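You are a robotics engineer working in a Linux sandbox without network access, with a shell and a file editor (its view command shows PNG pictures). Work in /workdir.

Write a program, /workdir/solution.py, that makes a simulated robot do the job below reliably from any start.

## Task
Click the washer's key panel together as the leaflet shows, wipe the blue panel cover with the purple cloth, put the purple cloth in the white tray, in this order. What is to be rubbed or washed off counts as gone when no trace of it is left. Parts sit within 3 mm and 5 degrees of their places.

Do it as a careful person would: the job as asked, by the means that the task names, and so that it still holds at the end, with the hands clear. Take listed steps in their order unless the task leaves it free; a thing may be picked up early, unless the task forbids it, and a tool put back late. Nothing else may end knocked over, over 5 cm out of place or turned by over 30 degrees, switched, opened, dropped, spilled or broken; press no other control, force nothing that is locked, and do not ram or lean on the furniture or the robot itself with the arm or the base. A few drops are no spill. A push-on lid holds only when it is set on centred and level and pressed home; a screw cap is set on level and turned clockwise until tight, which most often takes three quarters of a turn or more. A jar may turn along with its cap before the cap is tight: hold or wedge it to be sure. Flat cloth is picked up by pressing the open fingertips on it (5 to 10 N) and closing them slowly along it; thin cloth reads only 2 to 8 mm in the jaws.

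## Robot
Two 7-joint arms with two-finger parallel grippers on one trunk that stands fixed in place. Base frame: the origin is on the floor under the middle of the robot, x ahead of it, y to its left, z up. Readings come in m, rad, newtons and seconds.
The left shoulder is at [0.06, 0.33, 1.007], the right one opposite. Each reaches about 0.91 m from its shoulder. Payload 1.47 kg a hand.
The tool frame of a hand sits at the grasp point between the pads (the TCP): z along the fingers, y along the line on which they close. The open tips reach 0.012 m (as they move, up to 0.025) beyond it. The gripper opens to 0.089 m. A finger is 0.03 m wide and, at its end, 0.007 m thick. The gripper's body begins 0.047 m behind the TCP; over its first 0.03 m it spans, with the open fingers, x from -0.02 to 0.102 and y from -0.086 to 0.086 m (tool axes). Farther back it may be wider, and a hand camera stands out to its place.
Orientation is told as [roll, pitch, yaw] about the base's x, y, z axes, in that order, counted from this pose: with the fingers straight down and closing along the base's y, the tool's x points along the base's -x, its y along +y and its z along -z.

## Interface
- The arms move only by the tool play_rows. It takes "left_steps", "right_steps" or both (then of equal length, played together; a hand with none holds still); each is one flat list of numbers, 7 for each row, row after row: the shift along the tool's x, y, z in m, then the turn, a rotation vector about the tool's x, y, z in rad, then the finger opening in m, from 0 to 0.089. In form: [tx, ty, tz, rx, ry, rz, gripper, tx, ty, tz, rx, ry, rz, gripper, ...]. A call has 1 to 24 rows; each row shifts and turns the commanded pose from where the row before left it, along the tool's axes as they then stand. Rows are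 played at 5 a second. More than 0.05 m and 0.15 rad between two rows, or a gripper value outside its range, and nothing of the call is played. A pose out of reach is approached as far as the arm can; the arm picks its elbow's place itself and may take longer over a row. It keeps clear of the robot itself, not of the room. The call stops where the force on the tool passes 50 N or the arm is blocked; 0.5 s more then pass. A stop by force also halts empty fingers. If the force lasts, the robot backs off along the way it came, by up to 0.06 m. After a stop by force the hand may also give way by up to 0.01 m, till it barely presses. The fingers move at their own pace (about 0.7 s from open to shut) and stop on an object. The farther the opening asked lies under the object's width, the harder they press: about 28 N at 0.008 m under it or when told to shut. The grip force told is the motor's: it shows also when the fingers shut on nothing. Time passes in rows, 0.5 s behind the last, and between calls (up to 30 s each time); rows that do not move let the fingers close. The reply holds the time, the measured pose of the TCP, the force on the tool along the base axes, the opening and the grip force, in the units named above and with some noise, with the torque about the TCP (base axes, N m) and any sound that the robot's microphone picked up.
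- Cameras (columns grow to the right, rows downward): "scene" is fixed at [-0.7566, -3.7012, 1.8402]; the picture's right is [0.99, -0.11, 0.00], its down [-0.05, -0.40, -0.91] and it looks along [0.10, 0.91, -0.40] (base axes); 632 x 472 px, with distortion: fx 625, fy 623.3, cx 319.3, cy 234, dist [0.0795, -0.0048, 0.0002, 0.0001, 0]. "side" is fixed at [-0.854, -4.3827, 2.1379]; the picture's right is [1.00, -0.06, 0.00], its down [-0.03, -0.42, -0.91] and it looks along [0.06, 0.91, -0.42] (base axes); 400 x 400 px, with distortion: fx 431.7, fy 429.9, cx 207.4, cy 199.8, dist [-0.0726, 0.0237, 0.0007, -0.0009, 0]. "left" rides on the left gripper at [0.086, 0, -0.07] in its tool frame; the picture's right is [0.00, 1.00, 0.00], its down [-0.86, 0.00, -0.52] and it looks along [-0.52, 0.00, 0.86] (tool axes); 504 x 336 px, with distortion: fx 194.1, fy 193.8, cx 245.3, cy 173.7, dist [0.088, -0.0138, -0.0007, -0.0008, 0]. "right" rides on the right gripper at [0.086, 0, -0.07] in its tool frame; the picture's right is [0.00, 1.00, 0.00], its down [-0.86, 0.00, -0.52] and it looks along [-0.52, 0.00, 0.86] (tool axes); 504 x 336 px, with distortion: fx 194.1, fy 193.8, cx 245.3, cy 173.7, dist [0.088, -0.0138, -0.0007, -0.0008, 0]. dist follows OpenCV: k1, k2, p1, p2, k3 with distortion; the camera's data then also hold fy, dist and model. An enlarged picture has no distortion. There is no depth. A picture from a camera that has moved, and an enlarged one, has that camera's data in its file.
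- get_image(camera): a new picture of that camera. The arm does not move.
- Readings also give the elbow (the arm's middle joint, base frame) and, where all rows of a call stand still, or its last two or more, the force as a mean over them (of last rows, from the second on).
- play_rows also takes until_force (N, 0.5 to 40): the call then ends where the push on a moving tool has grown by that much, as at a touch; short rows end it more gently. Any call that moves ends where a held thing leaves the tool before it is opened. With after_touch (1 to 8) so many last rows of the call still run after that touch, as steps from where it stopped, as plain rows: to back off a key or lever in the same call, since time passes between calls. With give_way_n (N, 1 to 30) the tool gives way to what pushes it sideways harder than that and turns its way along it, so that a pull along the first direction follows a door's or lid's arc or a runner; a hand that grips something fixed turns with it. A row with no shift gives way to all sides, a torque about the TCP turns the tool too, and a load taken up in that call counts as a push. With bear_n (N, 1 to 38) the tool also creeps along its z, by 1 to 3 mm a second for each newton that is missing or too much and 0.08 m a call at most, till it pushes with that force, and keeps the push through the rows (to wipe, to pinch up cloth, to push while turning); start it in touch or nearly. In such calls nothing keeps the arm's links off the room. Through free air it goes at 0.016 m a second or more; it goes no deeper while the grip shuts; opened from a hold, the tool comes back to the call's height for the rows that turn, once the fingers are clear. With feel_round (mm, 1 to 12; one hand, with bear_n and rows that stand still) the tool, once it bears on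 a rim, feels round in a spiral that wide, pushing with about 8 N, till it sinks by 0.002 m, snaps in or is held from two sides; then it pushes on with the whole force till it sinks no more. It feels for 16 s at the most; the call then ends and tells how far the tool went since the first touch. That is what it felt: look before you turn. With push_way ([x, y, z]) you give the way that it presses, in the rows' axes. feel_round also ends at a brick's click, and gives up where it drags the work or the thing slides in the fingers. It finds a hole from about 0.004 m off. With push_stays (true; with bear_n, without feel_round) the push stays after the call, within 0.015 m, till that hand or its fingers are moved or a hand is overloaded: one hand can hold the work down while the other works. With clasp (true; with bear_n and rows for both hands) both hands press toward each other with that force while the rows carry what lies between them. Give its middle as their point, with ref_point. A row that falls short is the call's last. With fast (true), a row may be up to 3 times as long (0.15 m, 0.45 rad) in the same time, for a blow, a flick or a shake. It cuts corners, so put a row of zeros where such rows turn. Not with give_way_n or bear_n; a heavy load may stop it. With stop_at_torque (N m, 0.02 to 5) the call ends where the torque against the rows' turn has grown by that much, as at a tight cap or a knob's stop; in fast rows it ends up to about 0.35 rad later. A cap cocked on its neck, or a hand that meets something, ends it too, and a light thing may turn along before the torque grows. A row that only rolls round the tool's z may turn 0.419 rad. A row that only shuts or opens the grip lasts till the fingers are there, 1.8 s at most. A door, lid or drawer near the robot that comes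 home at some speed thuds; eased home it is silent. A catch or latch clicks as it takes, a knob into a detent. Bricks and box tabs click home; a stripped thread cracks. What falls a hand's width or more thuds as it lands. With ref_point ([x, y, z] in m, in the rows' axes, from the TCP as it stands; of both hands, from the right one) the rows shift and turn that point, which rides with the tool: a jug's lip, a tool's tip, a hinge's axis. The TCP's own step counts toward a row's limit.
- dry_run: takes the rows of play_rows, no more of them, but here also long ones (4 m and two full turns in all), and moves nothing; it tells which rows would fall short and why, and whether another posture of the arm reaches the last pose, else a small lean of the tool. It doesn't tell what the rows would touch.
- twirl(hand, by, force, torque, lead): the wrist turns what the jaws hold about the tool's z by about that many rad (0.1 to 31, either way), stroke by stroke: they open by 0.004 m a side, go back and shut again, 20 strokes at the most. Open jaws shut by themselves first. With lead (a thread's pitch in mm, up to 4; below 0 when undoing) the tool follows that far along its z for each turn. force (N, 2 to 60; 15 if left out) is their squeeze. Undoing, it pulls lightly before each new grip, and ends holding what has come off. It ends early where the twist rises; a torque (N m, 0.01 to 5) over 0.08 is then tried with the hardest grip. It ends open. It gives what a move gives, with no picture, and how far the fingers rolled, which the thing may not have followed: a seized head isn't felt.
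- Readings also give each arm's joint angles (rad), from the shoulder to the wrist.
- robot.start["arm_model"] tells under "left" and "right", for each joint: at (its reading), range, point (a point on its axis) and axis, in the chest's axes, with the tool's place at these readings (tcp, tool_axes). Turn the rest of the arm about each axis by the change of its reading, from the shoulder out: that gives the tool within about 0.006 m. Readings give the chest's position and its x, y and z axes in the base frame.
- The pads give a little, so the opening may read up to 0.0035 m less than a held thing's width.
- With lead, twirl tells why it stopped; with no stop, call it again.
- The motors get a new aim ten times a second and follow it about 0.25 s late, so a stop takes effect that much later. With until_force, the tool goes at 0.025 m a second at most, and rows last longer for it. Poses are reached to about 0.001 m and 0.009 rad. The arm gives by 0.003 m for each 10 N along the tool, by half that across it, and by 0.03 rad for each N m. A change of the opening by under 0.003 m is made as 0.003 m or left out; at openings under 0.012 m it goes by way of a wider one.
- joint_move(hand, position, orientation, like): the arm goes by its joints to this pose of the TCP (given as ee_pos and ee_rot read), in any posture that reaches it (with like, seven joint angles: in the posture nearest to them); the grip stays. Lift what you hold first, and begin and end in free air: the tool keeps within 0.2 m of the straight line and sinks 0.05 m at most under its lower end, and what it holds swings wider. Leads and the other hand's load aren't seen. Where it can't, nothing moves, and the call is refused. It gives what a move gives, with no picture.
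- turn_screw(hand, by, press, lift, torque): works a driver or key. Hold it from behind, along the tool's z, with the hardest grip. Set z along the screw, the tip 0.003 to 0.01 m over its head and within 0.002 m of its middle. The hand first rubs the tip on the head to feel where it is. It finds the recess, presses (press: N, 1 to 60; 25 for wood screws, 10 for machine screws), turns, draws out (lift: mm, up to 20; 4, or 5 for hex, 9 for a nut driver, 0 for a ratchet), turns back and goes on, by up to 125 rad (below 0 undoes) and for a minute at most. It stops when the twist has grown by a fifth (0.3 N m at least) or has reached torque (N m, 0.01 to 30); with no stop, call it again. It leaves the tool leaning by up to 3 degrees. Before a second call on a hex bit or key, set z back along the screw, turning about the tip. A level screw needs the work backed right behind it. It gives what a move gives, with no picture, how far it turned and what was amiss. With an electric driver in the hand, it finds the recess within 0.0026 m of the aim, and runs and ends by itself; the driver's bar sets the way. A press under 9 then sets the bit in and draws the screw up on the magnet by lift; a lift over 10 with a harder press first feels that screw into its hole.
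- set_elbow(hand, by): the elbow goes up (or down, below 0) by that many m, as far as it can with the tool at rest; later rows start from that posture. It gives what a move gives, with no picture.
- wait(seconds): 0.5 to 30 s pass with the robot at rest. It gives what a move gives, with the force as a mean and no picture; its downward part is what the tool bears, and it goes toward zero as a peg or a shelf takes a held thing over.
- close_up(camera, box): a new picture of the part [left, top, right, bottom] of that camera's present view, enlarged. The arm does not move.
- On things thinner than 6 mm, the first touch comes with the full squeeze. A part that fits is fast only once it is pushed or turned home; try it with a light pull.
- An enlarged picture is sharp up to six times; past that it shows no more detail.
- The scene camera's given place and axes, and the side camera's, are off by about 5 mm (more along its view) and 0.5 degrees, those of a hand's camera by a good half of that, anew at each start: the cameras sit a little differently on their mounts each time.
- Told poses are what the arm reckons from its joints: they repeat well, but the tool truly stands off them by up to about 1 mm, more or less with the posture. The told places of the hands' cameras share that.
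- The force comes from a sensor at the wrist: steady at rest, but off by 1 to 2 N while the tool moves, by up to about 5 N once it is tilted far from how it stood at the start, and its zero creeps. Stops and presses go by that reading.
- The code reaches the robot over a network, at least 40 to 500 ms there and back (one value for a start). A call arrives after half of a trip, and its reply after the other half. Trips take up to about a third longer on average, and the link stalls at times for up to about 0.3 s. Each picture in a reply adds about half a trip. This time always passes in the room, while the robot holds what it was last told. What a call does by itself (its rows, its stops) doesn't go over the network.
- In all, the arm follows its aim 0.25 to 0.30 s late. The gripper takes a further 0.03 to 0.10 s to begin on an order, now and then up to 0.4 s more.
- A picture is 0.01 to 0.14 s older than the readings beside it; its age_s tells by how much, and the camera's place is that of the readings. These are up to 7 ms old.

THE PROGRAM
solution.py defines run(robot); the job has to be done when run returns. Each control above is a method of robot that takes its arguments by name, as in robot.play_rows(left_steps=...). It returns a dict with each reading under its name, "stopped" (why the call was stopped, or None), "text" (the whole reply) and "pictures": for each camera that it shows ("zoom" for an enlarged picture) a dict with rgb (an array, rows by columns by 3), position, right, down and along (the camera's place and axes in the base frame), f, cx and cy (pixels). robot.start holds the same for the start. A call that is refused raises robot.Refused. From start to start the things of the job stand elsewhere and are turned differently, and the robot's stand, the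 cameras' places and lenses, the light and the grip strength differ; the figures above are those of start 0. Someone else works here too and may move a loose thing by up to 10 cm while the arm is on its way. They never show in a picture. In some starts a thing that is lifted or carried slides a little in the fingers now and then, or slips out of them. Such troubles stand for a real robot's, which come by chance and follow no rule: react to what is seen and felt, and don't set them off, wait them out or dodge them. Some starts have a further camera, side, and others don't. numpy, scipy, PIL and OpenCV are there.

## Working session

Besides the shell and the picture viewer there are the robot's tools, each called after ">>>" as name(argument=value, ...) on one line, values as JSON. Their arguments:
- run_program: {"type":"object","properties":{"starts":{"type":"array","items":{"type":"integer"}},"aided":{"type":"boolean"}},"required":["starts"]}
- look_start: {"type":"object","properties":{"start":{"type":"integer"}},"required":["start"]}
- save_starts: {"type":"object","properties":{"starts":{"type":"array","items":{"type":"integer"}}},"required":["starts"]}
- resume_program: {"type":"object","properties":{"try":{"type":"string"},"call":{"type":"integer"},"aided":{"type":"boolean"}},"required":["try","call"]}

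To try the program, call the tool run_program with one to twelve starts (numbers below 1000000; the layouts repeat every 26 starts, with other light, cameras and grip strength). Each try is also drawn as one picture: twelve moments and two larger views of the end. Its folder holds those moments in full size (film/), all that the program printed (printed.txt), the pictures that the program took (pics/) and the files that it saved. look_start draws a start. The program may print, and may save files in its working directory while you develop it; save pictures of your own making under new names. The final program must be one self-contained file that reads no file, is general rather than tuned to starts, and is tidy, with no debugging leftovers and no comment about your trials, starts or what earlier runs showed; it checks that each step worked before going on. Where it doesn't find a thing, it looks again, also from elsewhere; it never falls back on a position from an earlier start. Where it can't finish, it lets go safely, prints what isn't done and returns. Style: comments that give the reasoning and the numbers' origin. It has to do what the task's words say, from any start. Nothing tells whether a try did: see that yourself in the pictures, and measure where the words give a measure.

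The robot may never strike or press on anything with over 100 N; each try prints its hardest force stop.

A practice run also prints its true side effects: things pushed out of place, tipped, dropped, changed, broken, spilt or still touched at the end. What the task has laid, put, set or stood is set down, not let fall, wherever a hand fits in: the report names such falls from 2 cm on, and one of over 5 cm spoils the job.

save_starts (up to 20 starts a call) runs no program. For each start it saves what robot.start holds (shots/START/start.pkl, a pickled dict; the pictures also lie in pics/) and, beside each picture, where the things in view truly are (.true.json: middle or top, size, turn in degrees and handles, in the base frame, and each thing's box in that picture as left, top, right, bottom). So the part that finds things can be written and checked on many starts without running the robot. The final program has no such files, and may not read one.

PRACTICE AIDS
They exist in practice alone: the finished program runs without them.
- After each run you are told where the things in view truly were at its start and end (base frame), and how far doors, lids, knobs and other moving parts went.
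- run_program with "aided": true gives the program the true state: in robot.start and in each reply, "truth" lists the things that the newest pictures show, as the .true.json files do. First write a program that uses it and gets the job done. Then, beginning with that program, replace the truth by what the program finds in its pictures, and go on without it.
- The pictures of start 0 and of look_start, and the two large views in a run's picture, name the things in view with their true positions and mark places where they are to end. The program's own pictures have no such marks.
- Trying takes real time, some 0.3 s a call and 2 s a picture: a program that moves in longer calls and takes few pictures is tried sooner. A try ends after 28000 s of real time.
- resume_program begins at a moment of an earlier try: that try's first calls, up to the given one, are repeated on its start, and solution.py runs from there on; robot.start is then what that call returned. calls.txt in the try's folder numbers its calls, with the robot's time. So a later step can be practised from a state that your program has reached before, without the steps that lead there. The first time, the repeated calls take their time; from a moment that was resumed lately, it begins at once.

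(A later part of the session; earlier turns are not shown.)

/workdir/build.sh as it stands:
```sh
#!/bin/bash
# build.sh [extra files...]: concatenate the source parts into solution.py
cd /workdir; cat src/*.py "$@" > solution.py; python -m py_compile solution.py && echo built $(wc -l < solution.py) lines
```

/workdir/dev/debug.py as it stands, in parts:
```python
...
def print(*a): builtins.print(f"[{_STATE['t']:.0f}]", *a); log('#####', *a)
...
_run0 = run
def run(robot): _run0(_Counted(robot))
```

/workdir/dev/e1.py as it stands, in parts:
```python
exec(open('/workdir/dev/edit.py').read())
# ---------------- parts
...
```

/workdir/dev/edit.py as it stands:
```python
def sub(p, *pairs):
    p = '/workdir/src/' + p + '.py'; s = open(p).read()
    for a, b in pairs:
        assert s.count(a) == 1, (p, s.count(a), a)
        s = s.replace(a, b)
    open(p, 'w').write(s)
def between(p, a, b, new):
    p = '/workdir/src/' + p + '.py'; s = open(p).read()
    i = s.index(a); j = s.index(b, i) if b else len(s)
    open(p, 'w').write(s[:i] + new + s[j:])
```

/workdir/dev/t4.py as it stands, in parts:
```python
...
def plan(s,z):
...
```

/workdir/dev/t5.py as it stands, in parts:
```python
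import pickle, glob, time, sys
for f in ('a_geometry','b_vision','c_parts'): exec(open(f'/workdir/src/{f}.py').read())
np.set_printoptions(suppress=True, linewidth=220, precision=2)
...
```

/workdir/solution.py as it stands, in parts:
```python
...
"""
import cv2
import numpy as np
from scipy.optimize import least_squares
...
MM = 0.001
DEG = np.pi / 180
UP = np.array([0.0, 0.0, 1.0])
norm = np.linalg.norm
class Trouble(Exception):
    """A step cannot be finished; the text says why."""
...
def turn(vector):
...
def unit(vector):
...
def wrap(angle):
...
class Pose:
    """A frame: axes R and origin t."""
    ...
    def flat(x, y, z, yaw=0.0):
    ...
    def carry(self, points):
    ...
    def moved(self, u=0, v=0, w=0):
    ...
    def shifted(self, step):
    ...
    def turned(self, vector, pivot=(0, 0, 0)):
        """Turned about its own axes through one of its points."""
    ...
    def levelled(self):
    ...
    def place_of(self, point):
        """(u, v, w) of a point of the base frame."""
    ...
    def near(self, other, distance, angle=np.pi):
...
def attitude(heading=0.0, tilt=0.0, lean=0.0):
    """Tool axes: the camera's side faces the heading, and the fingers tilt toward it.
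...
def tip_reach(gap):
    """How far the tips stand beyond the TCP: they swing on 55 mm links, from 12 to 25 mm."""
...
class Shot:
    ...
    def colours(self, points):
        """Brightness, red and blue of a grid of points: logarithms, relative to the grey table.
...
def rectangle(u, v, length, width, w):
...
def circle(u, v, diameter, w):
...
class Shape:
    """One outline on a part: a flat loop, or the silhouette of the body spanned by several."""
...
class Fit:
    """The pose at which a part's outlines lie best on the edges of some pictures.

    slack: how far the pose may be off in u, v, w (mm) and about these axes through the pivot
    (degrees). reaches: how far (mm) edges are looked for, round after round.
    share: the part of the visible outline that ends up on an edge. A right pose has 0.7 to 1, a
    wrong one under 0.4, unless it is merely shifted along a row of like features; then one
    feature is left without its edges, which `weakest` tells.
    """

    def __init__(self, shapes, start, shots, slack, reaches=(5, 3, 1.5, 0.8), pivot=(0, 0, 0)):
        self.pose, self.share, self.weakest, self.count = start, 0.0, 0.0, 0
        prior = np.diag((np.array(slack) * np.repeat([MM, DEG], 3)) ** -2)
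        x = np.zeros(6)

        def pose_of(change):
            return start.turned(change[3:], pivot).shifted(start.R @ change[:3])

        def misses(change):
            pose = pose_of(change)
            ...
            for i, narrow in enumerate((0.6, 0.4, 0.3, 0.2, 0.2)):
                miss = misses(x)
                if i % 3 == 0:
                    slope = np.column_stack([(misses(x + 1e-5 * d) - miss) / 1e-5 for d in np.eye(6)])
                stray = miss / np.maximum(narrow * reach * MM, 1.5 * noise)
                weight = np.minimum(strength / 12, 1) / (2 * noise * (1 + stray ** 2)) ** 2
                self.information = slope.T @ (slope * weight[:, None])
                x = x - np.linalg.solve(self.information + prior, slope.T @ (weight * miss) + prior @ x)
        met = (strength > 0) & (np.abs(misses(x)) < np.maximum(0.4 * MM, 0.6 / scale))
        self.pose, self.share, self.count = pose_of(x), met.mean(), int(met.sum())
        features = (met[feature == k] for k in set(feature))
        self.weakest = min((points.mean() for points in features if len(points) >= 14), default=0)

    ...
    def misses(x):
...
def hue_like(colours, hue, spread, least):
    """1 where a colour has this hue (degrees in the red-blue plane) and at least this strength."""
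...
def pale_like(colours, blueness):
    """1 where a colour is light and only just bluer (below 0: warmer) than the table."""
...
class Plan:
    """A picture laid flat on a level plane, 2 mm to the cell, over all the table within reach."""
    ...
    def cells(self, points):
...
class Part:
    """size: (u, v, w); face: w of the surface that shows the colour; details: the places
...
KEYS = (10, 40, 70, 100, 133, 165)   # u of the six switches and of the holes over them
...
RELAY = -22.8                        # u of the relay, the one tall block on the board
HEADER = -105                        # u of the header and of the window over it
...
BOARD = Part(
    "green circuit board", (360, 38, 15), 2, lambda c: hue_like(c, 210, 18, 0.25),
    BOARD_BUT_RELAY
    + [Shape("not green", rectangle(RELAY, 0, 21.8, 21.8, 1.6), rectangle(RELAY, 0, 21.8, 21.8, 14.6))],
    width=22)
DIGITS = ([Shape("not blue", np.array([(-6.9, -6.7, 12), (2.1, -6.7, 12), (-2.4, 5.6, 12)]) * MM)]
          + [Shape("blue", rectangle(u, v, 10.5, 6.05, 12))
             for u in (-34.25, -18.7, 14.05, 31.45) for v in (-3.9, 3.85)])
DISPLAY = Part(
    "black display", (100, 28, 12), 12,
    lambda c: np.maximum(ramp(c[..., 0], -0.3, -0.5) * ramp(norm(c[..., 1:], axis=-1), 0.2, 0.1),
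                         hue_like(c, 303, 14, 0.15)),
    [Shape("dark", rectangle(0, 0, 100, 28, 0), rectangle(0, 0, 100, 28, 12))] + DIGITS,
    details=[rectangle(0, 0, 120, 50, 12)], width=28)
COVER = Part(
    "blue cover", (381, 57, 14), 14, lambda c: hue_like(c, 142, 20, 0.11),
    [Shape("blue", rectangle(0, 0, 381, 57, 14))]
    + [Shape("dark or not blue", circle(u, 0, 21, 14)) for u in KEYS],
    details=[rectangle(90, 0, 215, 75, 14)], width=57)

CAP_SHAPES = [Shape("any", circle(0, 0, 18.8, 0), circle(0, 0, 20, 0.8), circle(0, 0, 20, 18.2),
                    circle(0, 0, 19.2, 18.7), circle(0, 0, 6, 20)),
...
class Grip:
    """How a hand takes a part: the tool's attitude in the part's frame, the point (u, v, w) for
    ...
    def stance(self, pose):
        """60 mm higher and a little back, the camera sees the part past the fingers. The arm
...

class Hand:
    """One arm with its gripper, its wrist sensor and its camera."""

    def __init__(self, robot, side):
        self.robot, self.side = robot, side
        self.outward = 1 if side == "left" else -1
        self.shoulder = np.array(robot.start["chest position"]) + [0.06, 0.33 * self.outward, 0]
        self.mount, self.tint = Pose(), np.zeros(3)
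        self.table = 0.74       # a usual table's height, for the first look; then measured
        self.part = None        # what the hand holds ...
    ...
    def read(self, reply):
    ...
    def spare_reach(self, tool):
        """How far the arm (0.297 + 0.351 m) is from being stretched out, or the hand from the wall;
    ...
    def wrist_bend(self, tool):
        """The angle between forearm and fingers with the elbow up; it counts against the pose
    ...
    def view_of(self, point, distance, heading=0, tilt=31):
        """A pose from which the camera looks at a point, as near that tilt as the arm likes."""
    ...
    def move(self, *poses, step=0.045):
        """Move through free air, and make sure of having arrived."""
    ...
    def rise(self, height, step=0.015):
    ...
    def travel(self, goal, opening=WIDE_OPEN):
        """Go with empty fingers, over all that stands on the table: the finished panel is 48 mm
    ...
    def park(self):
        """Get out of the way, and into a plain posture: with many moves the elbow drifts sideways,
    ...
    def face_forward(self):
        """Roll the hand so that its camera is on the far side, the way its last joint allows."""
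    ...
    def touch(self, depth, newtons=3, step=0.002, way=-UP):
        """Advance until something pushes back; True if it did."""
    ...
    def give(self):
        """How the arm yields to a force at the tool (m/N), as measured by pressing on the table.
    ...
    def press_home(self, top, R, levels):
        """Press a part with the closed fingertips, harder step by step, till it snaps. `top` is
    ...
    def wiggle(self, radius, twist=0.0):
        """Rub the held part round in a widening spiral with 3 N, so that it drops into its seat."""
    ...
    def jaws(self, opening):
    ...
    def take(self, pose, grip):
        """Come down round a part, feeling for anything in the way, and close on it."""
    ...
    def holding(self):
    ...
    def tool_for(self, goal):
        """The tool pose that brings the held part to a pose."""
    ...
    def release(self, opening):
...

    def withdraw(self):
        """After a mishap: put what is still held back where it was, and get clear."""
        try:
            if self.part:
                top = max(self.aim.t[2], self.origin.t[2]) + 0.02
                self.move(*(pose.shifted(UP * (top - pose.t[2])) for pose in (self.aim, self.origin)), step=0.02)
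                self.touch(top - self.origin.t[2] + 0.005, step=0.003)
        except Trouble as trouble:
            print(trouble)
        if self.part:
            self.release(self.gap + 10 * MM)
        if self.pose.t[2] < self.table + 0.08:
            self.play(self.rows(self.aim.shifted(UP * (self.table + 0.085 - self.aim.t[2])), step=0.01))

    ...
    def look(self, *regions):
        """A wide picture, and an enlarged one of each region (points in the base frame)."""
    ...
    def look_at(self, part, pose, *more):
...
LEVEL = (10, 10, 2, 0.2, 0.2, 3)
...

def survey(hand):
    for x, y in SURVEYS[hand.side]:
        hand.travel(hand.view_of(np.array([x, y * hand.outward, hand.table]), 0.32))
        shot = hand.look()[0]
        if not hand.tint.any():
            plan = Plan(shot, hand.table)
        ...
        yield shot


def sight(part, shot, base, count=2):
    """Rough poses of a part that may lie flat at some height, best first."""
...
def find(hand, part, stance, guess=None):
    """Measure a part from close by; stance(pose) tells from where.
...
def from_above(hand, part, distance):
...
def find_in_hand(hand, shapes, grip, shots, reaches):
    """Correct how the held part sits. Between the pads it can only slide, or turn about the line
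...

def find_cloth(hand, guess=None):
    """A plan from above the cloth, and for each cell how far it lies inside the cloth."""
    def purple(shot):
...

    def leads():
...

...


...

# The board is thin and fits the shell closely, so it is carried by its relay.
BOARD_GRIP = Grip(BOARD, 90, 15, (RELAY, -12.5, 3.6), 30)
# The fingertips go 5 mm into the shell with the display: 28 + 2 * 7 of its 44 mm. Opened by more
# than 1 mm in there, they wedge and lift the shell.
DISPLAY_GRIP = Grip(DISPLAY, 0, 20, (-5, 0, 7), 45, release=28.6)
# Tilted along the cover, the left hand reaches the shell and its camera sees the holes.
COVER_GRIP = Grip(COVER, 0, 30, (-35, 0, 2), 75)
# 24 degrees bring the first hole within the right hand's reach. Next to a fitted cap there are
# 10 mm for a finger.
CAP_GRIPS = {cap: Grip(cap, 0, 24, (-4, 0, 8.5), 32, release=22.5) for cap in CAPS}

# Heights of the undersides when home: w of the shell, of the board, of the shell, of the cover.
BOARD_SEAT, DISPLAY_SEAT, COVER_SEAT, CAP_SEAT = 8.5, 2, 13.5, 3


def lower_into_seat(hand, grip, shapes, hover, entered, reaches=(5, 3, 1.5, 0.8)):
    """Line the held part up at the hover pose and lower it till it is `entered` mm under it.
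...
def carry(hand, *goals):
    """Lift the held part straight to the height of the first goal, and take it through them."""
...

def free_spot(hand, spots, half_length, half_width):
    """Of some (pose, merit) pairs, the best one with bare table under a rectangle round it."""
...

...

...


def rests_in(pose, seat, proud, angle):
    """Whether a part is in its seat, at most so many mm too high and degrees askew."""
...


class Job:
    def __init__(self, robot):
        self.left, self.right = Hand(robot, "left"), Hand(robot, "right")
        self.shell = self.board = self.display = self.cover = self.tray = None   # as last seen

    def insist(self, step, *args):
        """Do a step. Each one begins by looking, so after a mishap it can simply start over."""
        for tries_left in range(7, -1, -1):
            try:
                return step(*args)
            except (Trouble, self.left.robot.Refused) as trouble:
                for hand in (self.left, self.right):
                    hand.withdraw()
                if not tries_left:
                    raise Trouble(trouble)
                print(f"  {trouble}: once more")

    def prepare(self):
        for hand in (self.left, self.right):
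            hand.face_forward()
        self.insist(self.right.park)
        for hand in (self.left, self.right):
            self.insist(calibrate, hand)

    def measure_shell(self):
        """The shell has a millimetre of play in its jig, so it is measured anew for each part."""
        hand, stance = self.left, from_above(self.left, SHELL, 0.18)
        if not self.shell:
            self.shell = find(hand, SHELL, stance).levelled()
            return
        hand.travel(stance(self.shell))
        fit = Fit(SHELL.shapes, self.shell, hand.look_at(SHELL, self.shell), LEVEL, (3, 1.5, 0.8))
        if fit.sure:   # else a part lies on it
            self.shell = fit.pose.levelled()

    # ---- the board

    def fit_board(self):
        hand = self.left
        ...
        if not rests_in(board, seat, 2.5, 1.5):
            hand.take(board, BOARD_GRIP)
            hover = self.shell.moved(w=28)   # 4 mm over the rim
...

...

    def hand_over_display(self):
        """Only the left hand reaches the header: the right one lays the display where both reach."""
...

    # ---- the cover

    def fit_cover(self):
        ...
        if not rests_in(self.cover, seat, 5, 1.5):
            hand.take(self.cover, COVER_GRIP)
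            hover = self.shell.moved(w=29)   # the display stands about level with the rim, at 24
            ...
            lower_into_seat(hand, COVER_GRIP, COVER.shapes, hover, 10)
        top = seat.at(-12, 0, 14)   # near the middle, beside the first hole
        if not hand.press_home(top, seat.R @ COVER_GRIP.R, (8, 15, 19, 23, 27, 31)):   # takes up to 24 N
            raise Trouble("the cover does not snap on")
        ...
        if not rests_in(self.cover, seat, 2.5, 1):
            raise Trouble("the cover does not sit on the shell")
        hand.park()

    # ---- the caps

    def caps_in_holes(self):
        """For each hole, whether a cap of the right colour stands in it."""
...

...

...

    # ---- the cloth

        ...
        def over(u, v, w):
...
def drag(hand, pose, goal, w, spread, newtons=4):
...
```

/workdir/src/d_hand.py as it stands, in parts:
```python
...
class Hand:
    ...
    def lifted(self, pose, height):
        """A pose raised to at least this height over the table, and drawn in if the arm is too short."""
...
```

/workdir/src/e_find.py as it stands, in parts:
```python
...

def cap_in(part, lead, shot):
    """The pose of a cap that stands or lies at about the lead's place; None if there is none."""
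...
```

View /workdir/pics/a.png

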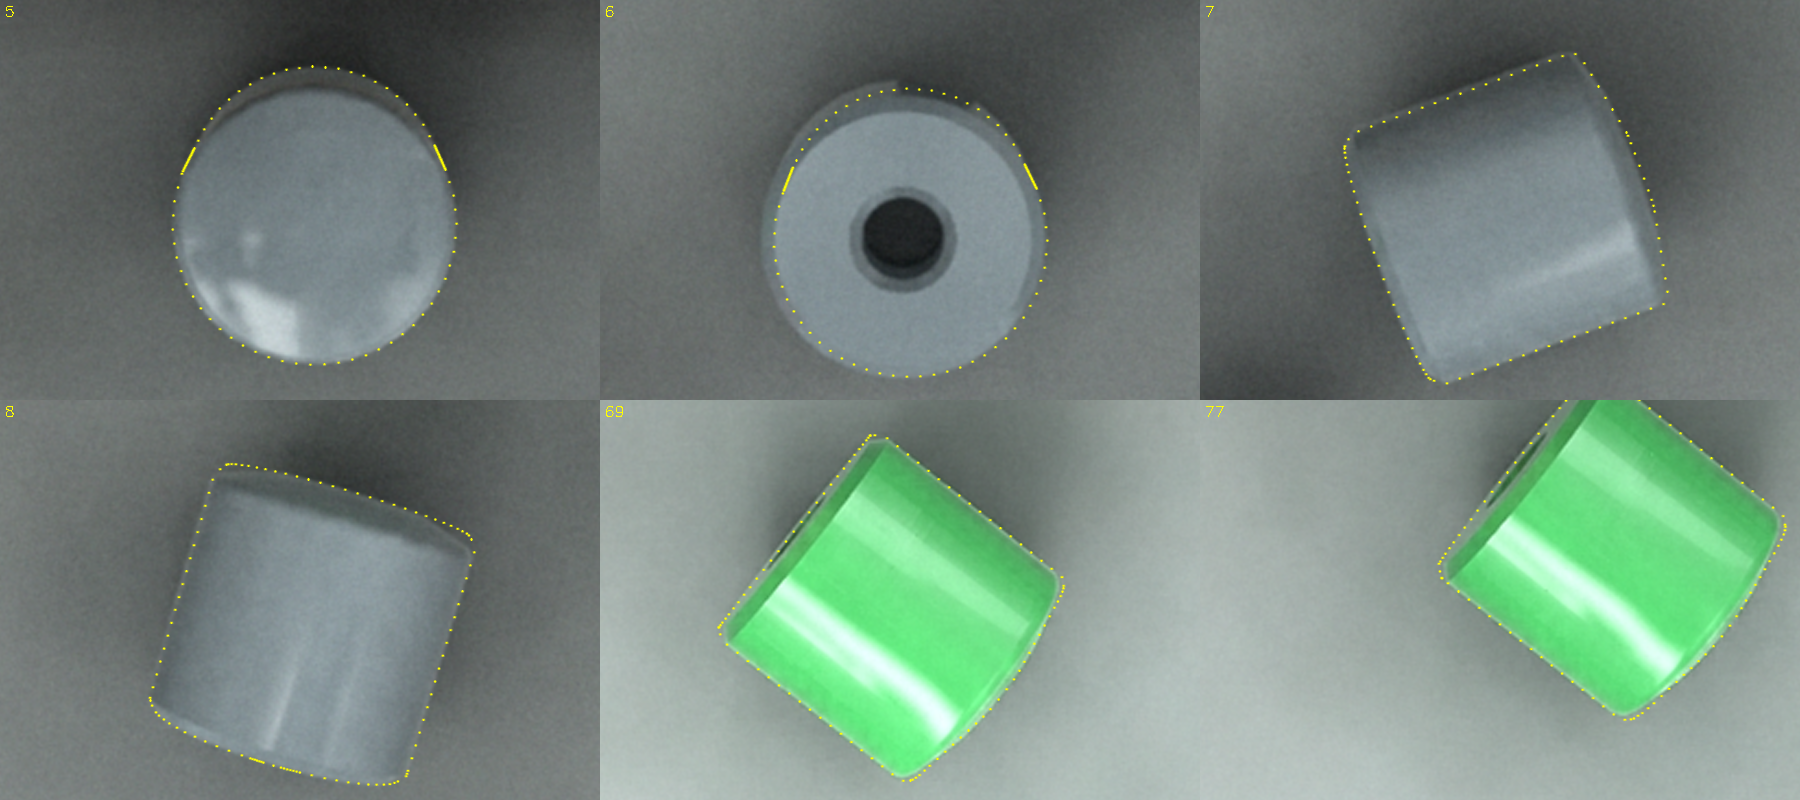

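```bash
cd /workdir && cat > dev/e2.py <<'EOF'
exec(open('/workdir/dev/edit.py').read())
sub('b_vision',
 ('''    feature is left without its edges, which `weakest` tells.
''', '''    feature is left without its edges, which `weakest` tells. closeness: like share, but to
    0.15 mm; it ranks poses whose outlines differ only a little.
'''),
 ("self.pose, self.share, self.weakest, self.count = start, 0.0, 0.0, 0", "self.pose, self.share, self.weakest, self.closeness, self.count = start, 0.0, 0.0, 0.0, 0"),
 ('''        met = (strength > 0) & (np.abs(misses(x)) < np.maximum(0.4 * MM, 0.6 / scale))
''', '''        miss = np.where(strength > 0, np.abs(misses(x)), 1)
        met = miss < np.maximum(0.4 * MM, 0.6 / scale)
        self.closeness = np.exp(-0.5 * (miss / (0.15 * MM)) ** 2).mean()
'''))
between('e_find', 'def cap_in', 'def find_cloth', '''def measure_cap(hand, part, lead):
    """The pose of a cap that stands or lies near a lead, and the picture round it; or None."""
    middle = (0, 0, 10)
    views = [CAP_GRIP.stance(Pose.flat(*lead.t, heading * DEG)) for heading in range(0, -91, -15)]
    view = max(views + [hand.view_of(lead.at(w=10), 0.15)],
               key=lambda view: (min(hand.spare_reach(view), 0.005), min(hand.wrist_bend(view), 0.3)))
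    if hand.spare_reach(view) < 0:
        return None
    hand.travel(view)
    wide, shot = hand.look_at(part, lead)
    leads = sight(part, shot, lead.t[2])
    if not leads:
        return None
    start = min(leads, key=lambda other: norm(other.t - lead.t))
    lying = [start.turned(UP * yaw * DEG).turned([0, np.pi / 2, 0], middle) for yaw in range(0, 360, 30)]
    fits = [Fit(part.shapes[:1], pose, [shot], slack, (4, 2, 1.2, 0.6), middle) for pose, slack in
            [(start, (5, 5, 3, 0.05, 0.05, 0.05))] + [(pose, (3, 5, 5, 20, 1, 0.05)) for pose in lying]]
    fit = max(fits, key=lambda fit: fit.closeness)
    if fit.share < 0.7:
        return None
    cap = fit.pose
    sunk = start.at(*middle)[2] - cap.at(*middle)[2]
    cap = cap.shifted(UP * sunk * (sunk > -7 * MM))   # else it is on the jig's ledge, 12 mm up
    if fit is not fits[0]:   # its ends look alike from above: look at the nearer one from the side
        cap = cap.turned([np.pi * (cap.R[:, 2] @ (cap.t - hand.shoulder) > 0), 0, 0], middle)
        hand.travel(view.shifted(0.09 * unit(cap.R[:, 2] * [1, 1, 0])))
        shot = hand.look_at(part, cap)[1]
        cap = Fit(part.shapes[:1], cap, [shot], (2, 2, 2, 5, 1, 0.05), (2, 1.2, 0.6), middle).pose
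    # The wrong end shows the socket: 5.5 mm across, and far darker than what lies round it.
    socket, rim = (shot.colours(cap.carry(circle(0, 0, size, 20))[None])[..., 0].mean() for size in (3, 13))
    return cap.turned([np.pi * (socket < rim - 0.25), 0, 0], middle), wide


''')
sub('e_find', ("def survey(hand):", "def survey(hand):"))

between('f_job', '# 24 degrees bring', '# Heights of the undersides', '')
sub('d_hand', ('''class Hand:
''', '''# The board is thin and fits the shell closely, so it is carried by its relay.
BOARD_GRIP = Grip(BOARD, 90, 15, (RELAY, -12.5, 3.6), 30)
# The fingertips go 5 mm into the shell with the display: 28 + 2 * 7 of its 44 mm. Opened by more
# than 1 mm in there, they wedge and lift the shell.
DISPLAY_GRIP = Grip(DISPLAY, 0, 20, (-5, 0, 7), 45, release=28.6)
# Tilted along the cover, the left hand reaches the shell and its camera sees the holes.
COVER_GRIP = Grip(COVER, 0, 30, (-35, 0, 2), 75)
# 24 degrees bring the first hole within the right hand's reach. Next to a fitted cap there are
# 10 mm for a finger.
CAP_GRIP = Grip(CAP, 0, 24, (-4, 0, 8.5), 32, release=22.5)


class Hand:
'''))
between('f_job', '# The board is thin', '# Heights of the undersides', '')
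between('c_parts', 'CAP_SHAPES =', 'TRAY =', '''# The caps differ only in colour.
CAP = Part(
    "cap", (20, 20, 20), 17, None,
    [Shape("any", circle(0, 0, 18.8, 0), circle(0, 0, 20, 0.8), circle(0, 0, 20, 18.2),
           circle(0, 0, 19.2, 18.7), circle(0, 0, 6, 20)),
     Shape("any", circle(0, 0, 19.7, 18.4))],
    details=[rectangle(0, 0, 50, 50, 10)], width=19.5)
SILVER, RED, GREEN = (
    Part(name, CAP.size, CAP.face, colour, CAP.shapes, CAP.details)
    for name, colour in (("silver cap", lambda c: pale_like(c, 0.115)),
                         ("red cap", lambda c: hue_like(c, 355, 18, 0.4)),
                         ("green cap", lambda c: hue_like(c, 215, 18, 0.35))))
CAPS = (SILVER, SILVER, SILVER, SILVER, RED, GREEN)   # hole by hole, as the leaflet shows them

''')
between('f_job', 'def free_spot', 'def rests_in', '''class Room:
    """How much bare table there is round a point, from one picture."""

    def __init__(self, shot, height, *ignored):
        self.plan = Plan(shot, height)
        self.clear = self.plan.room(*ignored)

    @staticmethod
    def round(hand, point):
        hand.travel(hand.view_of(np.array([*point[:2], hand.table]), 0.3))
        return Room(hand.look()[0], hand.table)

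    def at(self, points, enough):
        """Up to 1 if all points are `enough` away from anything; below 0, the share that are blocked."""
        clear = self.clear[self.plan.cells(points)]
        return min(clear.min() / enough, 1) - (clear == 0).mean()

    def under(self, pose, half_length, half_width):
        u, v = np.meshgrid(np.linspace(-1, 1, 15) * half_length, np.linspace(-1, 1, 9) * half_width)
        return self.at(pose.carry(np.column_stack([u.ravel(), v.ravel(), 0 * u.ravel()]) * MM), 0.012)

    def for_fingers(self, tool, opening):
        """Only what of the fingers comes lower than a cap's top counts."""
        points = tool.carry(np.array([(x, side * (opening / 2 + y), tip_reach(opening) - z)
                                      for x in np.linspace(-0.015, 0.015, 7) for y in (0.002, 0.007)
                                      for z in (0, 0.01, 0.02) for side in (1, -1)]))
        low = points[:, 2] < self.plan.points[0, 0, 2] + 0.012
        return self.at(points[low], 0.004) if low.any() else 1


def slide_clear(hand, part, pose):
    """Slide a long part 30 mm: off what it leans on, else toward the side with more room."""
    room = Room.round(hand, pose.t)
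    level = pose.levelled()

    def merit(side):
        beside = level.moved(v=side * (part.size[1] / 2 + 25))
        downhill = -side * pose.R[2, 1] if pose.slant > 8 * DEG else 0
        return downhill, room.under(beside, part.size[0] / 2, 15) - 3 * beside.t[0]   # nearer is better

    way = max((1, -1), key=merit) * 0.03 * level.R[:, 1]
    hand.drag(pose.at(*part.top), attitude(0, 30 * DEG), 0, way)
    hand.rise(0.02)


''')
between('f_job', 'class Job', '    def measure_shell', '''class Job:
    def __init__(self, robot):
        self.robot = robot
        self.left, self.right = Hand(robot, "left"), Hand(robot, "right")
        self.left.other, self.right.other = self.right, self.left
        self.shell = self.board = self.display = self.cover = self.tray = None   # as last seen
        self.missed = None   # where the fingers have just failed to take a part
        self.mishaps = 0     # in the present step

    def insist(self, step, *args):
        """Do a step. Each one begins by looking, so after a mishap it can simply start over."""
        for self.mishaps in range(TRIES):
            try:
                return step(*args)
            except (Trouble, self.robot.Refused) as trouble:
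                print(f"  {trouble}")
                for hand in (self.left, self.right):
                    hand.withdraw()
        raise Trouble(f"{TRIES} tries have failed")

    def prepare(self):
        for hand in (self.left, self.right):
            hand.face_forward()
        for hand in (self.left, self.right):
            self.insist(calibrate, hand)

    def pick_up(self, hand, pose, grip):
        """Take a long part. If the fingers cannot get round it where it lies, slide it clear."""
        ways = [way for way in (pose, pose.levelled()) if hand.spare_reach(grip.tool(way)) > -3 * MM]
        if not ways or self.missed and pose.near(self.missed, 0.015):
            self.missed = None
            slide_clear(hand, grip.part, pose)
            raise Trouble(f"the {grip.part.name} had to be slid clear first")
        self.missed = pose
        hand.take(ways[0], grip)
        self.missed = None

''')
sub('f_job',
 ("# Heights of the undersides", "TRIES = 12   # for each step\n\n# Heights of the undersides"),
 ("            hand.take(board, BOARD_GRIP)", "            self.pick_up(hand, board, BOARD_GRIP)"),
 ("            hand.take(self.cover, COVER_GRIP)", "            self.pick_up(hand, self.cover, COVER_GRIP)"),
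 ("        top = seat.at(-12, 0, 14)   # near the middle, beside the first hole\n        if not hand.press_home(top, seat.R", "        if not hand.press_home(seat.at(*COVER.top), seat.R"),
 ('''            raise Trouble("the cover does not sit on the shell")
        hand.park()
''', '''            raise Trouble("the cover does not sit on the shell")
'''))
between('f_job', '    def hand_over_display', '    # ---- the cover', '''    def for_left_hand(self, display):
        """Whether the left hand can take the display, or at least slide it within the jig."""
        if not display:
            return False
        u, v, _ = self.shell.place_of(display.t)
        return u < 0 and abs(v) < 60 or self.left.spare_reach(DISPLAY_GRIP.stance(display)) > 0

    def hand_over_display(self):
        """Only the left hand reaches the header: the right one lays the display where both reach."""
        hand = self.right
        room = Room.round(hand, self.shell.at(100, -140))
        self.display = display = find(hand, DISPLAY, from_above(hand, DISPLAY, 0.17), self.display)
        if self.for_left_hand(display):
            return
        # Far out, the hand has to tilt and point away from the shoulder. It may then come down
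        # askew, with the jaws wider: closing, they turn the light display straight.
        ways = [(display.turned(UP * skew * DEG), Grip(DISPLAY, heading, tilt, (-6 * np.cos(heading * DEG), 0, 2),
                                                       45 + abs(skew)), abs(skew) + abs(tilt - 8) / 2)
                for heading in (180, 0) for skew in (0, -15, 15, -30, 30, -42, 42) for tilt in (0, 10, 20, 32, 45)]
        pose, grip, _ = max(ways, key=lambda way: (min(hand.spare_reach(way[1].tool(way[0])), 0.008), -way[2]))

        def merit(spot):
            free = room.under(spot, 55, 32)
            left = min(self.left.spare_reach(DISPLAY_GRIP.stance(spot)), 0.015)
            return (min(hand.spare_reach(grip.tool(spot)), 0.012), min(free, 0),
                    100 * left + free - 2 * norm(spot.t - self.shell.t) - abs(spot.yaw - self.shell.yaw))

        spot = max((Pose.flat(x, y, hand.table, self.shell.yaw + swing * DEG) for x in np.arange(0.55, 0.73, 0.01)
                    for y in np.arange(-0.3, 0.06, 0.02) for swing in (0, -12, 12, 25)), key=merit)
        hand.travel(hand.lifted(grip.tool(pose), 0.09), grip.opening)
        self.pick_up(hand, pose, grip)
        corner = np.minimum([spot.t[0], display.t[1]], self.shell.at(260, -90)[:2])   # round the shell's end
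        carry(hand, Pose.flat(*corner, hand.table + 0.03, spot.yaw), spot.moved(w=30), spot.moved(w=10))
        hand.set_down(grip.release)
        self.display = spot

    def measure_header(self):
        """Where the display belongs. The board has some play, so it is measured round its header."""
        hand = self.left
        hand.travel(DISPLAY_GRIP.stance(self.board.moved(HEADER - 30, 0, 8)))
        shots = hand.look(self.board.carry(rectangle(HEADER, 0, 130, 60, 8)))
        board = Fit(BOARD.shapes, self.board, shots, LEVEL, (3, 1.5, 0.8))
        if board.sure:   # else the display lies on it
            self.board = board.pose.levelled()
        return self.board.moved(HEADER, 0, DISPLAY_SEAT)

    def see_display(self):
        guess, self.display = self.display, None   # if this hand does not find it, the other looks next
        self.display = find(self.left, DISPLAY, DISPLAY_GRIP.stance, guess)
        return self.display

    def fit_display(self):
        hand = self.left
        for _ in range(3):   # from far out it may take two moves
            if not self.for_left_hand(self.display):
                self.hand_over_display()
        seat = self.measure_header()
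        u, v, w = seat.place_of(self.see_display().at(w=12))
        if abs(u) > 60 or abs(v) > 18 or w > 24 or abs(wrap(self.display.yaw - seat.yaw)) > 20 * DEG:
            self.pick_up(hand, self.display, DISPLAY_GRIP)
            hover, self.display = seat.moved(w=17), seat   # 3 mm over the shell's rim
            carry(hand, hover.moved(w=5), hover)
            lower_into_seat(hand, DISPLAY_GRIP, DIGITS, hover, 13.8)
            hand.rise(0.0065, 0.002)
            hand.jaws(DISPLAY_GRIP.opening)   # just over the rim, in case it still clings to the pads
            self.see_display()
        if not rests_in(self.display, seat, 3.5, 4):
            # In the shell there is no room for the fingers beside it. Draw it across the header
            # till that drops into its socket; 2 mm more make up for the arm's give.
            way = (seat.t - self.display.t) * [1, 1, 0]
            hand.drag(self.display.at(*DISPLAY.top), seat.R @ attitude(90 * DEG, 30 * DEG), 0.05,
                      way + 2 * MM * unit(way), wrap(seat.yaw - self.display.yaw))
            hand.wiggle(2 * MM, DEG)
            hand.rise(0.02)
            raise Trouble("the display lay beside its header and had to be slid on")
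        if not hand.press_home(seat.at(*DISPLAY.top), seat.R @ DISPLAY_GRIP.R, (8, 14, 18, 22, 26)):   # 15 to 20 N
            raise Trouble("the display does not snap on the header")
        if not rests_in(self.see_display(), seat, 3, 4):
            raise Trouble("the display is not seen on its header")

''')
between('f_job', '    def caps_in_holes', '    # ---- the cloth', '''    def measure_cover(self, shots, hole):
        """Fit the cover by its outline and the holes that are still empty."""
        shapes = COVER.shapes[:1] + COVER.shapes[1 + hole:]
        fit = Fit(shapes, self.cover, shots, (3, 3, 1, 0.2, 0.2, 0.3), (4, 2, 1.2, 0.8))
        if fit.share < 0.5:
            raise Trouble("the cover is not seen on the shell")
        self.cover = fit.pose.levelled()

    def caps_in_holes(self, hole):
        """For each hole, whether a cap of the right colour stands in it; and the wide picture.
        Round a cap's top the colour scores 0.8 or more, in an empty hole 0.2 or less."""
        hand = self.right
        hand.travel(hand.view_of(self.cover.at(90, 0, 14), 0.2))
        shots = hand.look_at(COVER, self.cover)
        self.measure_cover(shots, hole)
        rings = [self.cover.carry(circle(u, 0, 15, CAP_SEAT + 19))[None] for u in KEYS]
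        return [part.colour(shots[1].colours(ring)).mean() > 0.6 for part, ring in zip(CAPS, rings)], shots[0]

    def cap_leads(self, hole, overview):
        """Places where a loose cap may be. After a mishap it may have fallen on or near the panel."""
        hand, part, top = self.right, CAPS[hole], self.cover.at(w=14)[2]
        if self.mishaps:
            for lead in sight(part, overview, top, 8):
                u, v, _ = self.cover.place_of(lead.t)
                if -10 < u < 190 and abs(v) < 30 and all(np.hypot(u - key, v) > 13 for key in KEYS[:hole]):
                    yield lead
        for shot in chain([overview] if self.mishaps else [], survey(hand)):
            for lead in sight(part, shot, hand.table, 10):
                ray = lead.at(w=part.face) - shot.pose.t
                u, v, _ = self.cover.place_of(shot.pose.t + ray * (top + 0.008 - shot.pose.t[2]) / ray[2])
                if (abs(u) > 190 or abs(v) > 28) and lead.t[0] < 0.9:   # not the panel, nor the leaflet
                    yield lead

    def move_cap(self, cap, room):
        """One move toward a cap that stands upright in the open.

        A cap that lies is first laid across the robot's view. There the hand, facing left, can
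        tilt from -18 to 60 degrees without the wrist flipping, and so rolls it by nearly a quarter
        turn; let go, it settles the rest of the way. One that is upside down is rolled twice.
        """
        hand, middle, dome = self.right, cap.at(w=10), cap.R[:, 2]
        lying = abs(dome[2]) < 0.7
        axis = np.arctan2(dome[1], dome[0]) / DEG if lying else 0
        ways = []
        for swing in range(0, 360, 90 if lying else 30):
            heading = wrap((axis + swing) * DEG) / DEG
            last = 0 if lying and swing % 180 else 90   # taken by its ends, it is laid down facing ahead
            tilts = [(15, 15), (35, 35)]
            if last == 90 and abs(heading - 90) < 35 and abs(self.cover.place_of(middle)[1]) > 125:
                tilts += [(-18, 60), (60, -18)]
            for first, second in tilts:
                # The lowest edge goes to the table, and the pads reach 4 mm past the cap's middle.
                grip = Grip(CAP, 0, first, ((4 - 10 * np.cos(first * DEG)) / np.sin(first * DEG), 0, 0), 32)
                pose = Pose.flat(*middle - 0.01 * UP, heading * DEG)
                roll = np.array([0, first - second, 0]) * DEG
                gain = (turn(roll) @ pose.R.T @ dome - dome)[2]
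                merit = (min(hand.spare_reach(grip.tool(pose)), 0), min(room.for_fingers(grip.tool(pose), 0.032), 0.4),
                         round(gain, 1), min(hand.wrist_bend(grip.tool(pose)), 0.25), last, -abs(heading - 45))
                ways.append((merit, pose, grip, last, roll))
        ways.sort(key=lambda way: way[0], reverse=True)
        _, pose, grip, last, roll = ways[1 if self.missed and cap.near(self.missed, 0.02) else 0]
        room = Room.round(hand, self.cover.at(70, -170))
        spot = max((Pose.flat(*self.cover.at(u, v)[:2], hand.table, last * DEG)
                    for v in (-165, -180, -150, -195) for u in (70, 50, 90, 30, 110, 10)),
                   key=lambda spot: room.under(spot, 30, 30)).turned(roll, (0, 0, 10))
        hand.travel(hand.lifted(grip.tool(pose), 0.09), grip.opening)
        self.missed = cap
        hand.take(pose, grip)
        self.missed = None
        high = spot.shifted(0.055 * UP)   # over the panel
        carry(hand, high, spot.shifted(0.01 * UP))
        hand.set_down(grip.opening)
        return Pose.flat(*spot.at(w=10)[:2], hand.table)

    def take_cap(self, hole, overview):
        hand, part = self.right, CAPS[hole]
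        for lead in self.cap_leads(hole, overview):
            for _ in range(5):
                found = measure_cap(hand, part, lead)
                if not found:
                    break
                cap, shot = found
                room = Room(shot, hand.table + 0.01, cap.at(w=10), 0.018)

                def merit(way):
                    tool = CAP_GRIP.tool(way)
                    return (min(hand.spare_reach(tool), 0), room.for_fingers(tool, CAP_GRIP.opening),
                            min(hand.wrist_bend(tool), 0.25), -abs(way.yaw))

                way = max((Pose.flat(*cap.t, heading * DEG) for heading in range(-105, 91, 15)), key=merit)
                if cap.slant < 10 * DEG and min(merit(way)[:2]) >= 0 and not (self.missed and cap.near(self.missed, 0.01)):
                    self.missed = cap
                    hand.take(way, CAP_GRIP)
                    self.missed = None
                    return
                print(f"  the {part.name} has to be set upright in the open first")
                lead = self.move_cap(cap, room)
        raise Trouble(f"no loose {part.name} is to be found")

    def insert_cap(self, hole):
        hand, u = self.right, KEYS[hole]
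        # Straight in from the front, 8 mm over the cover, so it passes no fitted cap.
        carry(hand, Pose.flat(*self.cover.at(u, -85, 22)), Pose.flat(*self.cover.at(u, 0, 23)))
        shots = hand.look_at(CAP, hand.holding(), self.cover.carry(rectangle(u + 15, 0, 140, 70, 14)))
        self.measure_cover(shots[::2], hole)
        find_in_hand(hand, CAP.shapes, CAP_GRIP, shots[1:2], (2, 1.2, 0.6))
        hover = Pose.flat(*self.cover.at(u, 0, 17))
        hand.move(hand.tool_for(hover), step=0.006)

        def sunk():
            return hover.t[2] - hand.holding().t[2]

        # The fingertips are 1 mm over the cover after 10.5 mm; on the hole's rim it stops after 3.
        if hand.touch(10.5 * MM, step=0.0015) and sunk() < 6 * MM:
            hand.wiggle(2.5 * MM)
            hand.touch(10.5 * MM - sunk(), step=0.0015)
        if sunk() < 6 * MM:
            raise Trouble("the cap does not go into its hole")
        hand.release(CAP_GRIP.release)
        hand.rise(0.022, 0.006)

    def fit_cap(self, hole):
        filled, overview = self.caps_in_holes(hole)
        if not filled[hole]:
            self.take_cap(hole, overview)
            self.insert_cap(hole)
        top = self.cover.at(KEYS[hole], 0, CAP_SEAT + 20)
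        if not self.right.press_home(top, CAP_GRIP.R, (5, 9, 13, 17, 21, 25)):   # takes 8 to 12 N
            raise Trouble(f"the {CAPS[hole].name} does not snap")

    def check_caps(self):
        if not all(self.caps_in_holes(len(KEYS))[0]):
            raise Trouble("not all caps are seen in their holes")

''')
sub('d_hand', ('''    def withdraw(self):''', '''    def set_down(self, opening):
        """Lower what is held from about 10 mm till it rests on the table, and let it go."""
        if not self.touch(0.022, 2):
            raise Trouble(f"the {self.part.name} does not meet the table")
        self.release(opening)

    def withdraw(self):'''))
sub('a_geometry', ("import cv2\n", "from itertools import chain\n\nimport cv2\n"))
between('f_job', 'def run(robot)', None, '''def run(robot):
    job = Job(robot)
    steps = [("the board on its pins", job.fit_board), ("the display on its header", job.fit_display),
             ("the cover on the shell", job.fit_cover)]
    steps += [(f"the {cap.name} in hole {hole + 1}", job.fit_cap, hole) for hole, cap in enumerate(CAPS)]
    steps += [("the check of the caps", job.check_caps), ("the cover wiped", job.wipe),
              ("the cloth in the tray", job.stow_cloth)]
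    try:
        job.prepare()
        while steps:
            job.insist(*steps[0][1:])
            print("Done:", steps.pop(0)[0])
    except (Trouble, robot.Refused) as trouble:
        print(f"Giving up: {trouble}. Not done: {', '.join(step[0] for step in steps)}.")
''')
EOF
python dev/e2.py && grep -n "CAP_GRIPS\|CAP_SHAPES\|free_spot" src/*.py dev/debug.py; ./build.sh dev/debug.py && python -m pyflakes solution.py 2>&1 | head
```

```text
built 1680 lines
python3.13: No module named pyflakes
```

```bash
cd /workdir && ls && wc -l src/*.py dev/*.py && cat build.sh && cat src/a_geometry.py
```

```text
__pycache__
build.sh
dev
lay.py
pics
runs
shots
solution.py
src
src_v1
start0
   145 src/a_geometry.py
   306 src/b_vision.py
    75 src/c_parts.py
   363 src/d_hand.py
   225 src/e_find.py
   498 src/f_job.py
    70 dev/base.py
    16 dev/comp.py
    68 dev/debug.py
    82 dev/dims.py
   227 dev/e1.py
   412 dev/e2.py
    10 dev/edit.py
    17 dev/ex1.py
    35 dev/ex10.py
    55 dev/ex11.py
    26 dev/ex12.py
    11 dev/ex13.py
    27 dev/ex2.py
    19 dev/ex20.py
     7 dev/ex21.py
    11 dev/ex22.py
     4 dev/ex23.py
    21 dev/ex24.py
    16 dev/ex25.py
    25 dev/ex26.py
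    26 dev/ex3.py
    48 dev/ex4.py
    70 dev/ex5.py
    12 dev/ex6.py
    49 dev/ex7.py
    12 dev/ex8.py
    49 dev/ex9.py
   106 dev/hand.py
    81 dev/hand_old.py
    37 dev/kin.py
    36 dev/lib.py
    34 dev/ortho.py
     9 dev/pics.py
    14 dev/resume.py
    14 dev/sheet.py
    37 dev/t1.py
    10 dev/t10.py
    11 dev/t11.py
    12 dev/t12.py
     6 dev/t13.py
    21 dev/t14.py
    18 dev/t2.py
    37 dev/t3.py
    17 dev/t4.py
    27 dev/t5.py
    13 dev/t6.py
    18 dev/t7.py
     9 dev/t8.py
    19 dev/t9.py
    16 dev/t_cap2.py
    18 dev/t_cap3.py
    21 dev/t_caps.py
   156 dev/vis.py
  3834 total
#!/bin/bash
# build.sh [extra files...]: concatenate the source parts into solution.py
cd /workdir; cat src/*.py "$@" > solution.py; python -m py_compile solution.py && echo built $(wc -l < solution.py) lines
"""Click the washer's key panel together, wipe its cover, and lay the cloth in the tray.

The leaflet's order: circuit board on the shell's two pins, display on the board's header,
cover on the shell, four silver caps in the first four holes, then red (POWER) and green (START).

Only the hand cameras are used. A part is first found by its colour, then measured by fitting
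a model of its edges. Each hand measures its own targets, so that the small errors of its arm
cancel between the thing it holds and the place where that thing goes.

Poses are in metres in the base frame. Figures on a part are in millimetres in its own frame:
u along it (from the display's end to the keys' end), v across it, w up from its underside.
"""
from itertools import chain

import cv2
import numpy as np
from scipy.optimize import least_squares
from scipy.spatial import ConvexHull
from scipy.spatial.transform import Rotation

MM = 0.001
DEG = np.pi / 180
UP = np.array([0.0, 0.0, 1.0])
norm = np.linalg.norm


class Trouble(Exception):
    """A step cannot be finished; the text says why."""


# ---------------------------------------------------------------------------------- geometry

def turn(vector):
    return Rotation.from_rotvec(vector).as_matrix()


def turn_of(matrix):
    return Rotation.from_matrix(matrix).as_rotvec()


def unit(vector):
    return vector / norm(vector, axis=-1, keepdims=True)


def wrap(angle):
    return (angle + np.pi) % (2 * np.pi) - np.pi


class Pose:
    """A frame: axes R and origin t."""

    def __init__(self, R=np.eye(3), t=(0, 0, 0)):
        self.R, self.t = np.array(R, float), np.array(t, float)

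    @staticmethod
    def flat(x, y, z, yaw=0.0):
        return Pose(turn(UP * yaw), (x, y, z))

    def __matmul__(self, other):
        return Pose(self.R @ other.R, self.t + self.R @ other.t)

    def inverse(self):
        return Pose(self.R.T, -self.R.T @ self.t)

    def carry(self, points):
        return points @ self.R.T + self.t

    def at(self, u=0, v=0, w=0):
        return self.carry(np.array([u, v, w]) * MM)

    def moved(self, u=0, v=0, w=0):
        return Pose(self.R, self.at(u, v, w))

    def shifted(self, step):
        return Pose(self.R, self.t + step)

    def turned(self, vector, pivot=(0, 0, 0)):
        """Turned about its own axes through one of its points."""
        R = self.R @ turn(vector)
        return Pose(R, self.at(*pivot) - R @ np.array(pivot) * MM)

    def levelled(self):
        return Pose.flat(*self.t, self.yaw)

    def place_of(self, point):
        """(u, v, w) of a point of the base frame."""
        return (point - self.t) @ self.R / MM

    def near(self, other, distance, angle=np.pi):
        return norm(self.t - other.t) <= distance and norm(turn_of(self.R.T @ other.R)) <= angle

    @property
    def yaw(self):
        return np.arctan2(self.R[1, 0], self.R[0, 0])

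    @property
    def slant(self):
        return np.arccos(np.clip(self.R[2, 2], -1, 1))


# ------------------------------------------------------------------------- the gripper's shape

FINGERS_DOWN = np.diag([1.0, -1.0, -1.0])   # with the camera on the far side of the fingers
CAMERA = Pose(turn(turn_of([[0, -0.856, -0.517], [1, 0, 0], [0, -0.517, 0.856]])), (0.086, 0, -0.07))
WIDE_OPEN = 0.089


def attitude(heading=0.0, tilt=0.0, lean=0.0):
    """Tool axes: the camera's side faces the heading, and the fingers tilt toward it.

    The tilt is about the line on which the fingers close, so the pads stay upright. At 31
    degrees the camera looks straight down. A lean tips the pads too and only serves reach.
    """
    return Rotation.from_euler("ZYX", [heading, -tilt, lean]).as_matrix() @ FINGERS_DOWN


def angles_of(R):
    return Rotation.from_matrix(R @ FINGERS_DOWN).as_euler("ZYX") * [1, -1, 1]


def tip_reach(gap):
    """How far the tips stand beyond the TCP: they swing on 55 mm links, from 12 to 25 mm."""
    return np.sqrt(0.055 ** 2 - (gap / 2 - 0.0089) ** 2) - 0.030


def fingers_at(point, R, gap):
    """Tool pose that puts the lowest edge of the tilted, 30 mm wide fingers at a point."""
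    side = 0.015 * np.clip(-R[2, 0] / 0.05, -1, 1)
    return Pose(R, point - R @ [side, 0, tip_reach(gap)])


# Balls (x, y, z, radius) round the fingers, the gripper's body, the camera and the wrist.
BULK = np.array([(0, y, z, 0.03) for y, z in ((0.035, 0), (-0.035, 0), (0.06, -0.06), (-0.06, -0.06))]
                + [(0.08, 0, -0.075, 0.035), (0, 0, -0.247, 0.05)])
WORKSPACE = 0.53    # how far to the left the hand may go: there the table ends at a wall


def side_room(tool):
    return WORKSPACE - (tool.carry(BULK[:, :3])[:, 1] + BULK[:, 3]).max()


def camera_over(point, distance, heading=0.0, tilt=31 * DEG):
    """Tool pose from which the camera looks at a point."""
    R = attitude(heading, tilt)
    return Pose(R, point - R @ (CAMERA.t + distance * CAMERA.R[:, 2]))
```

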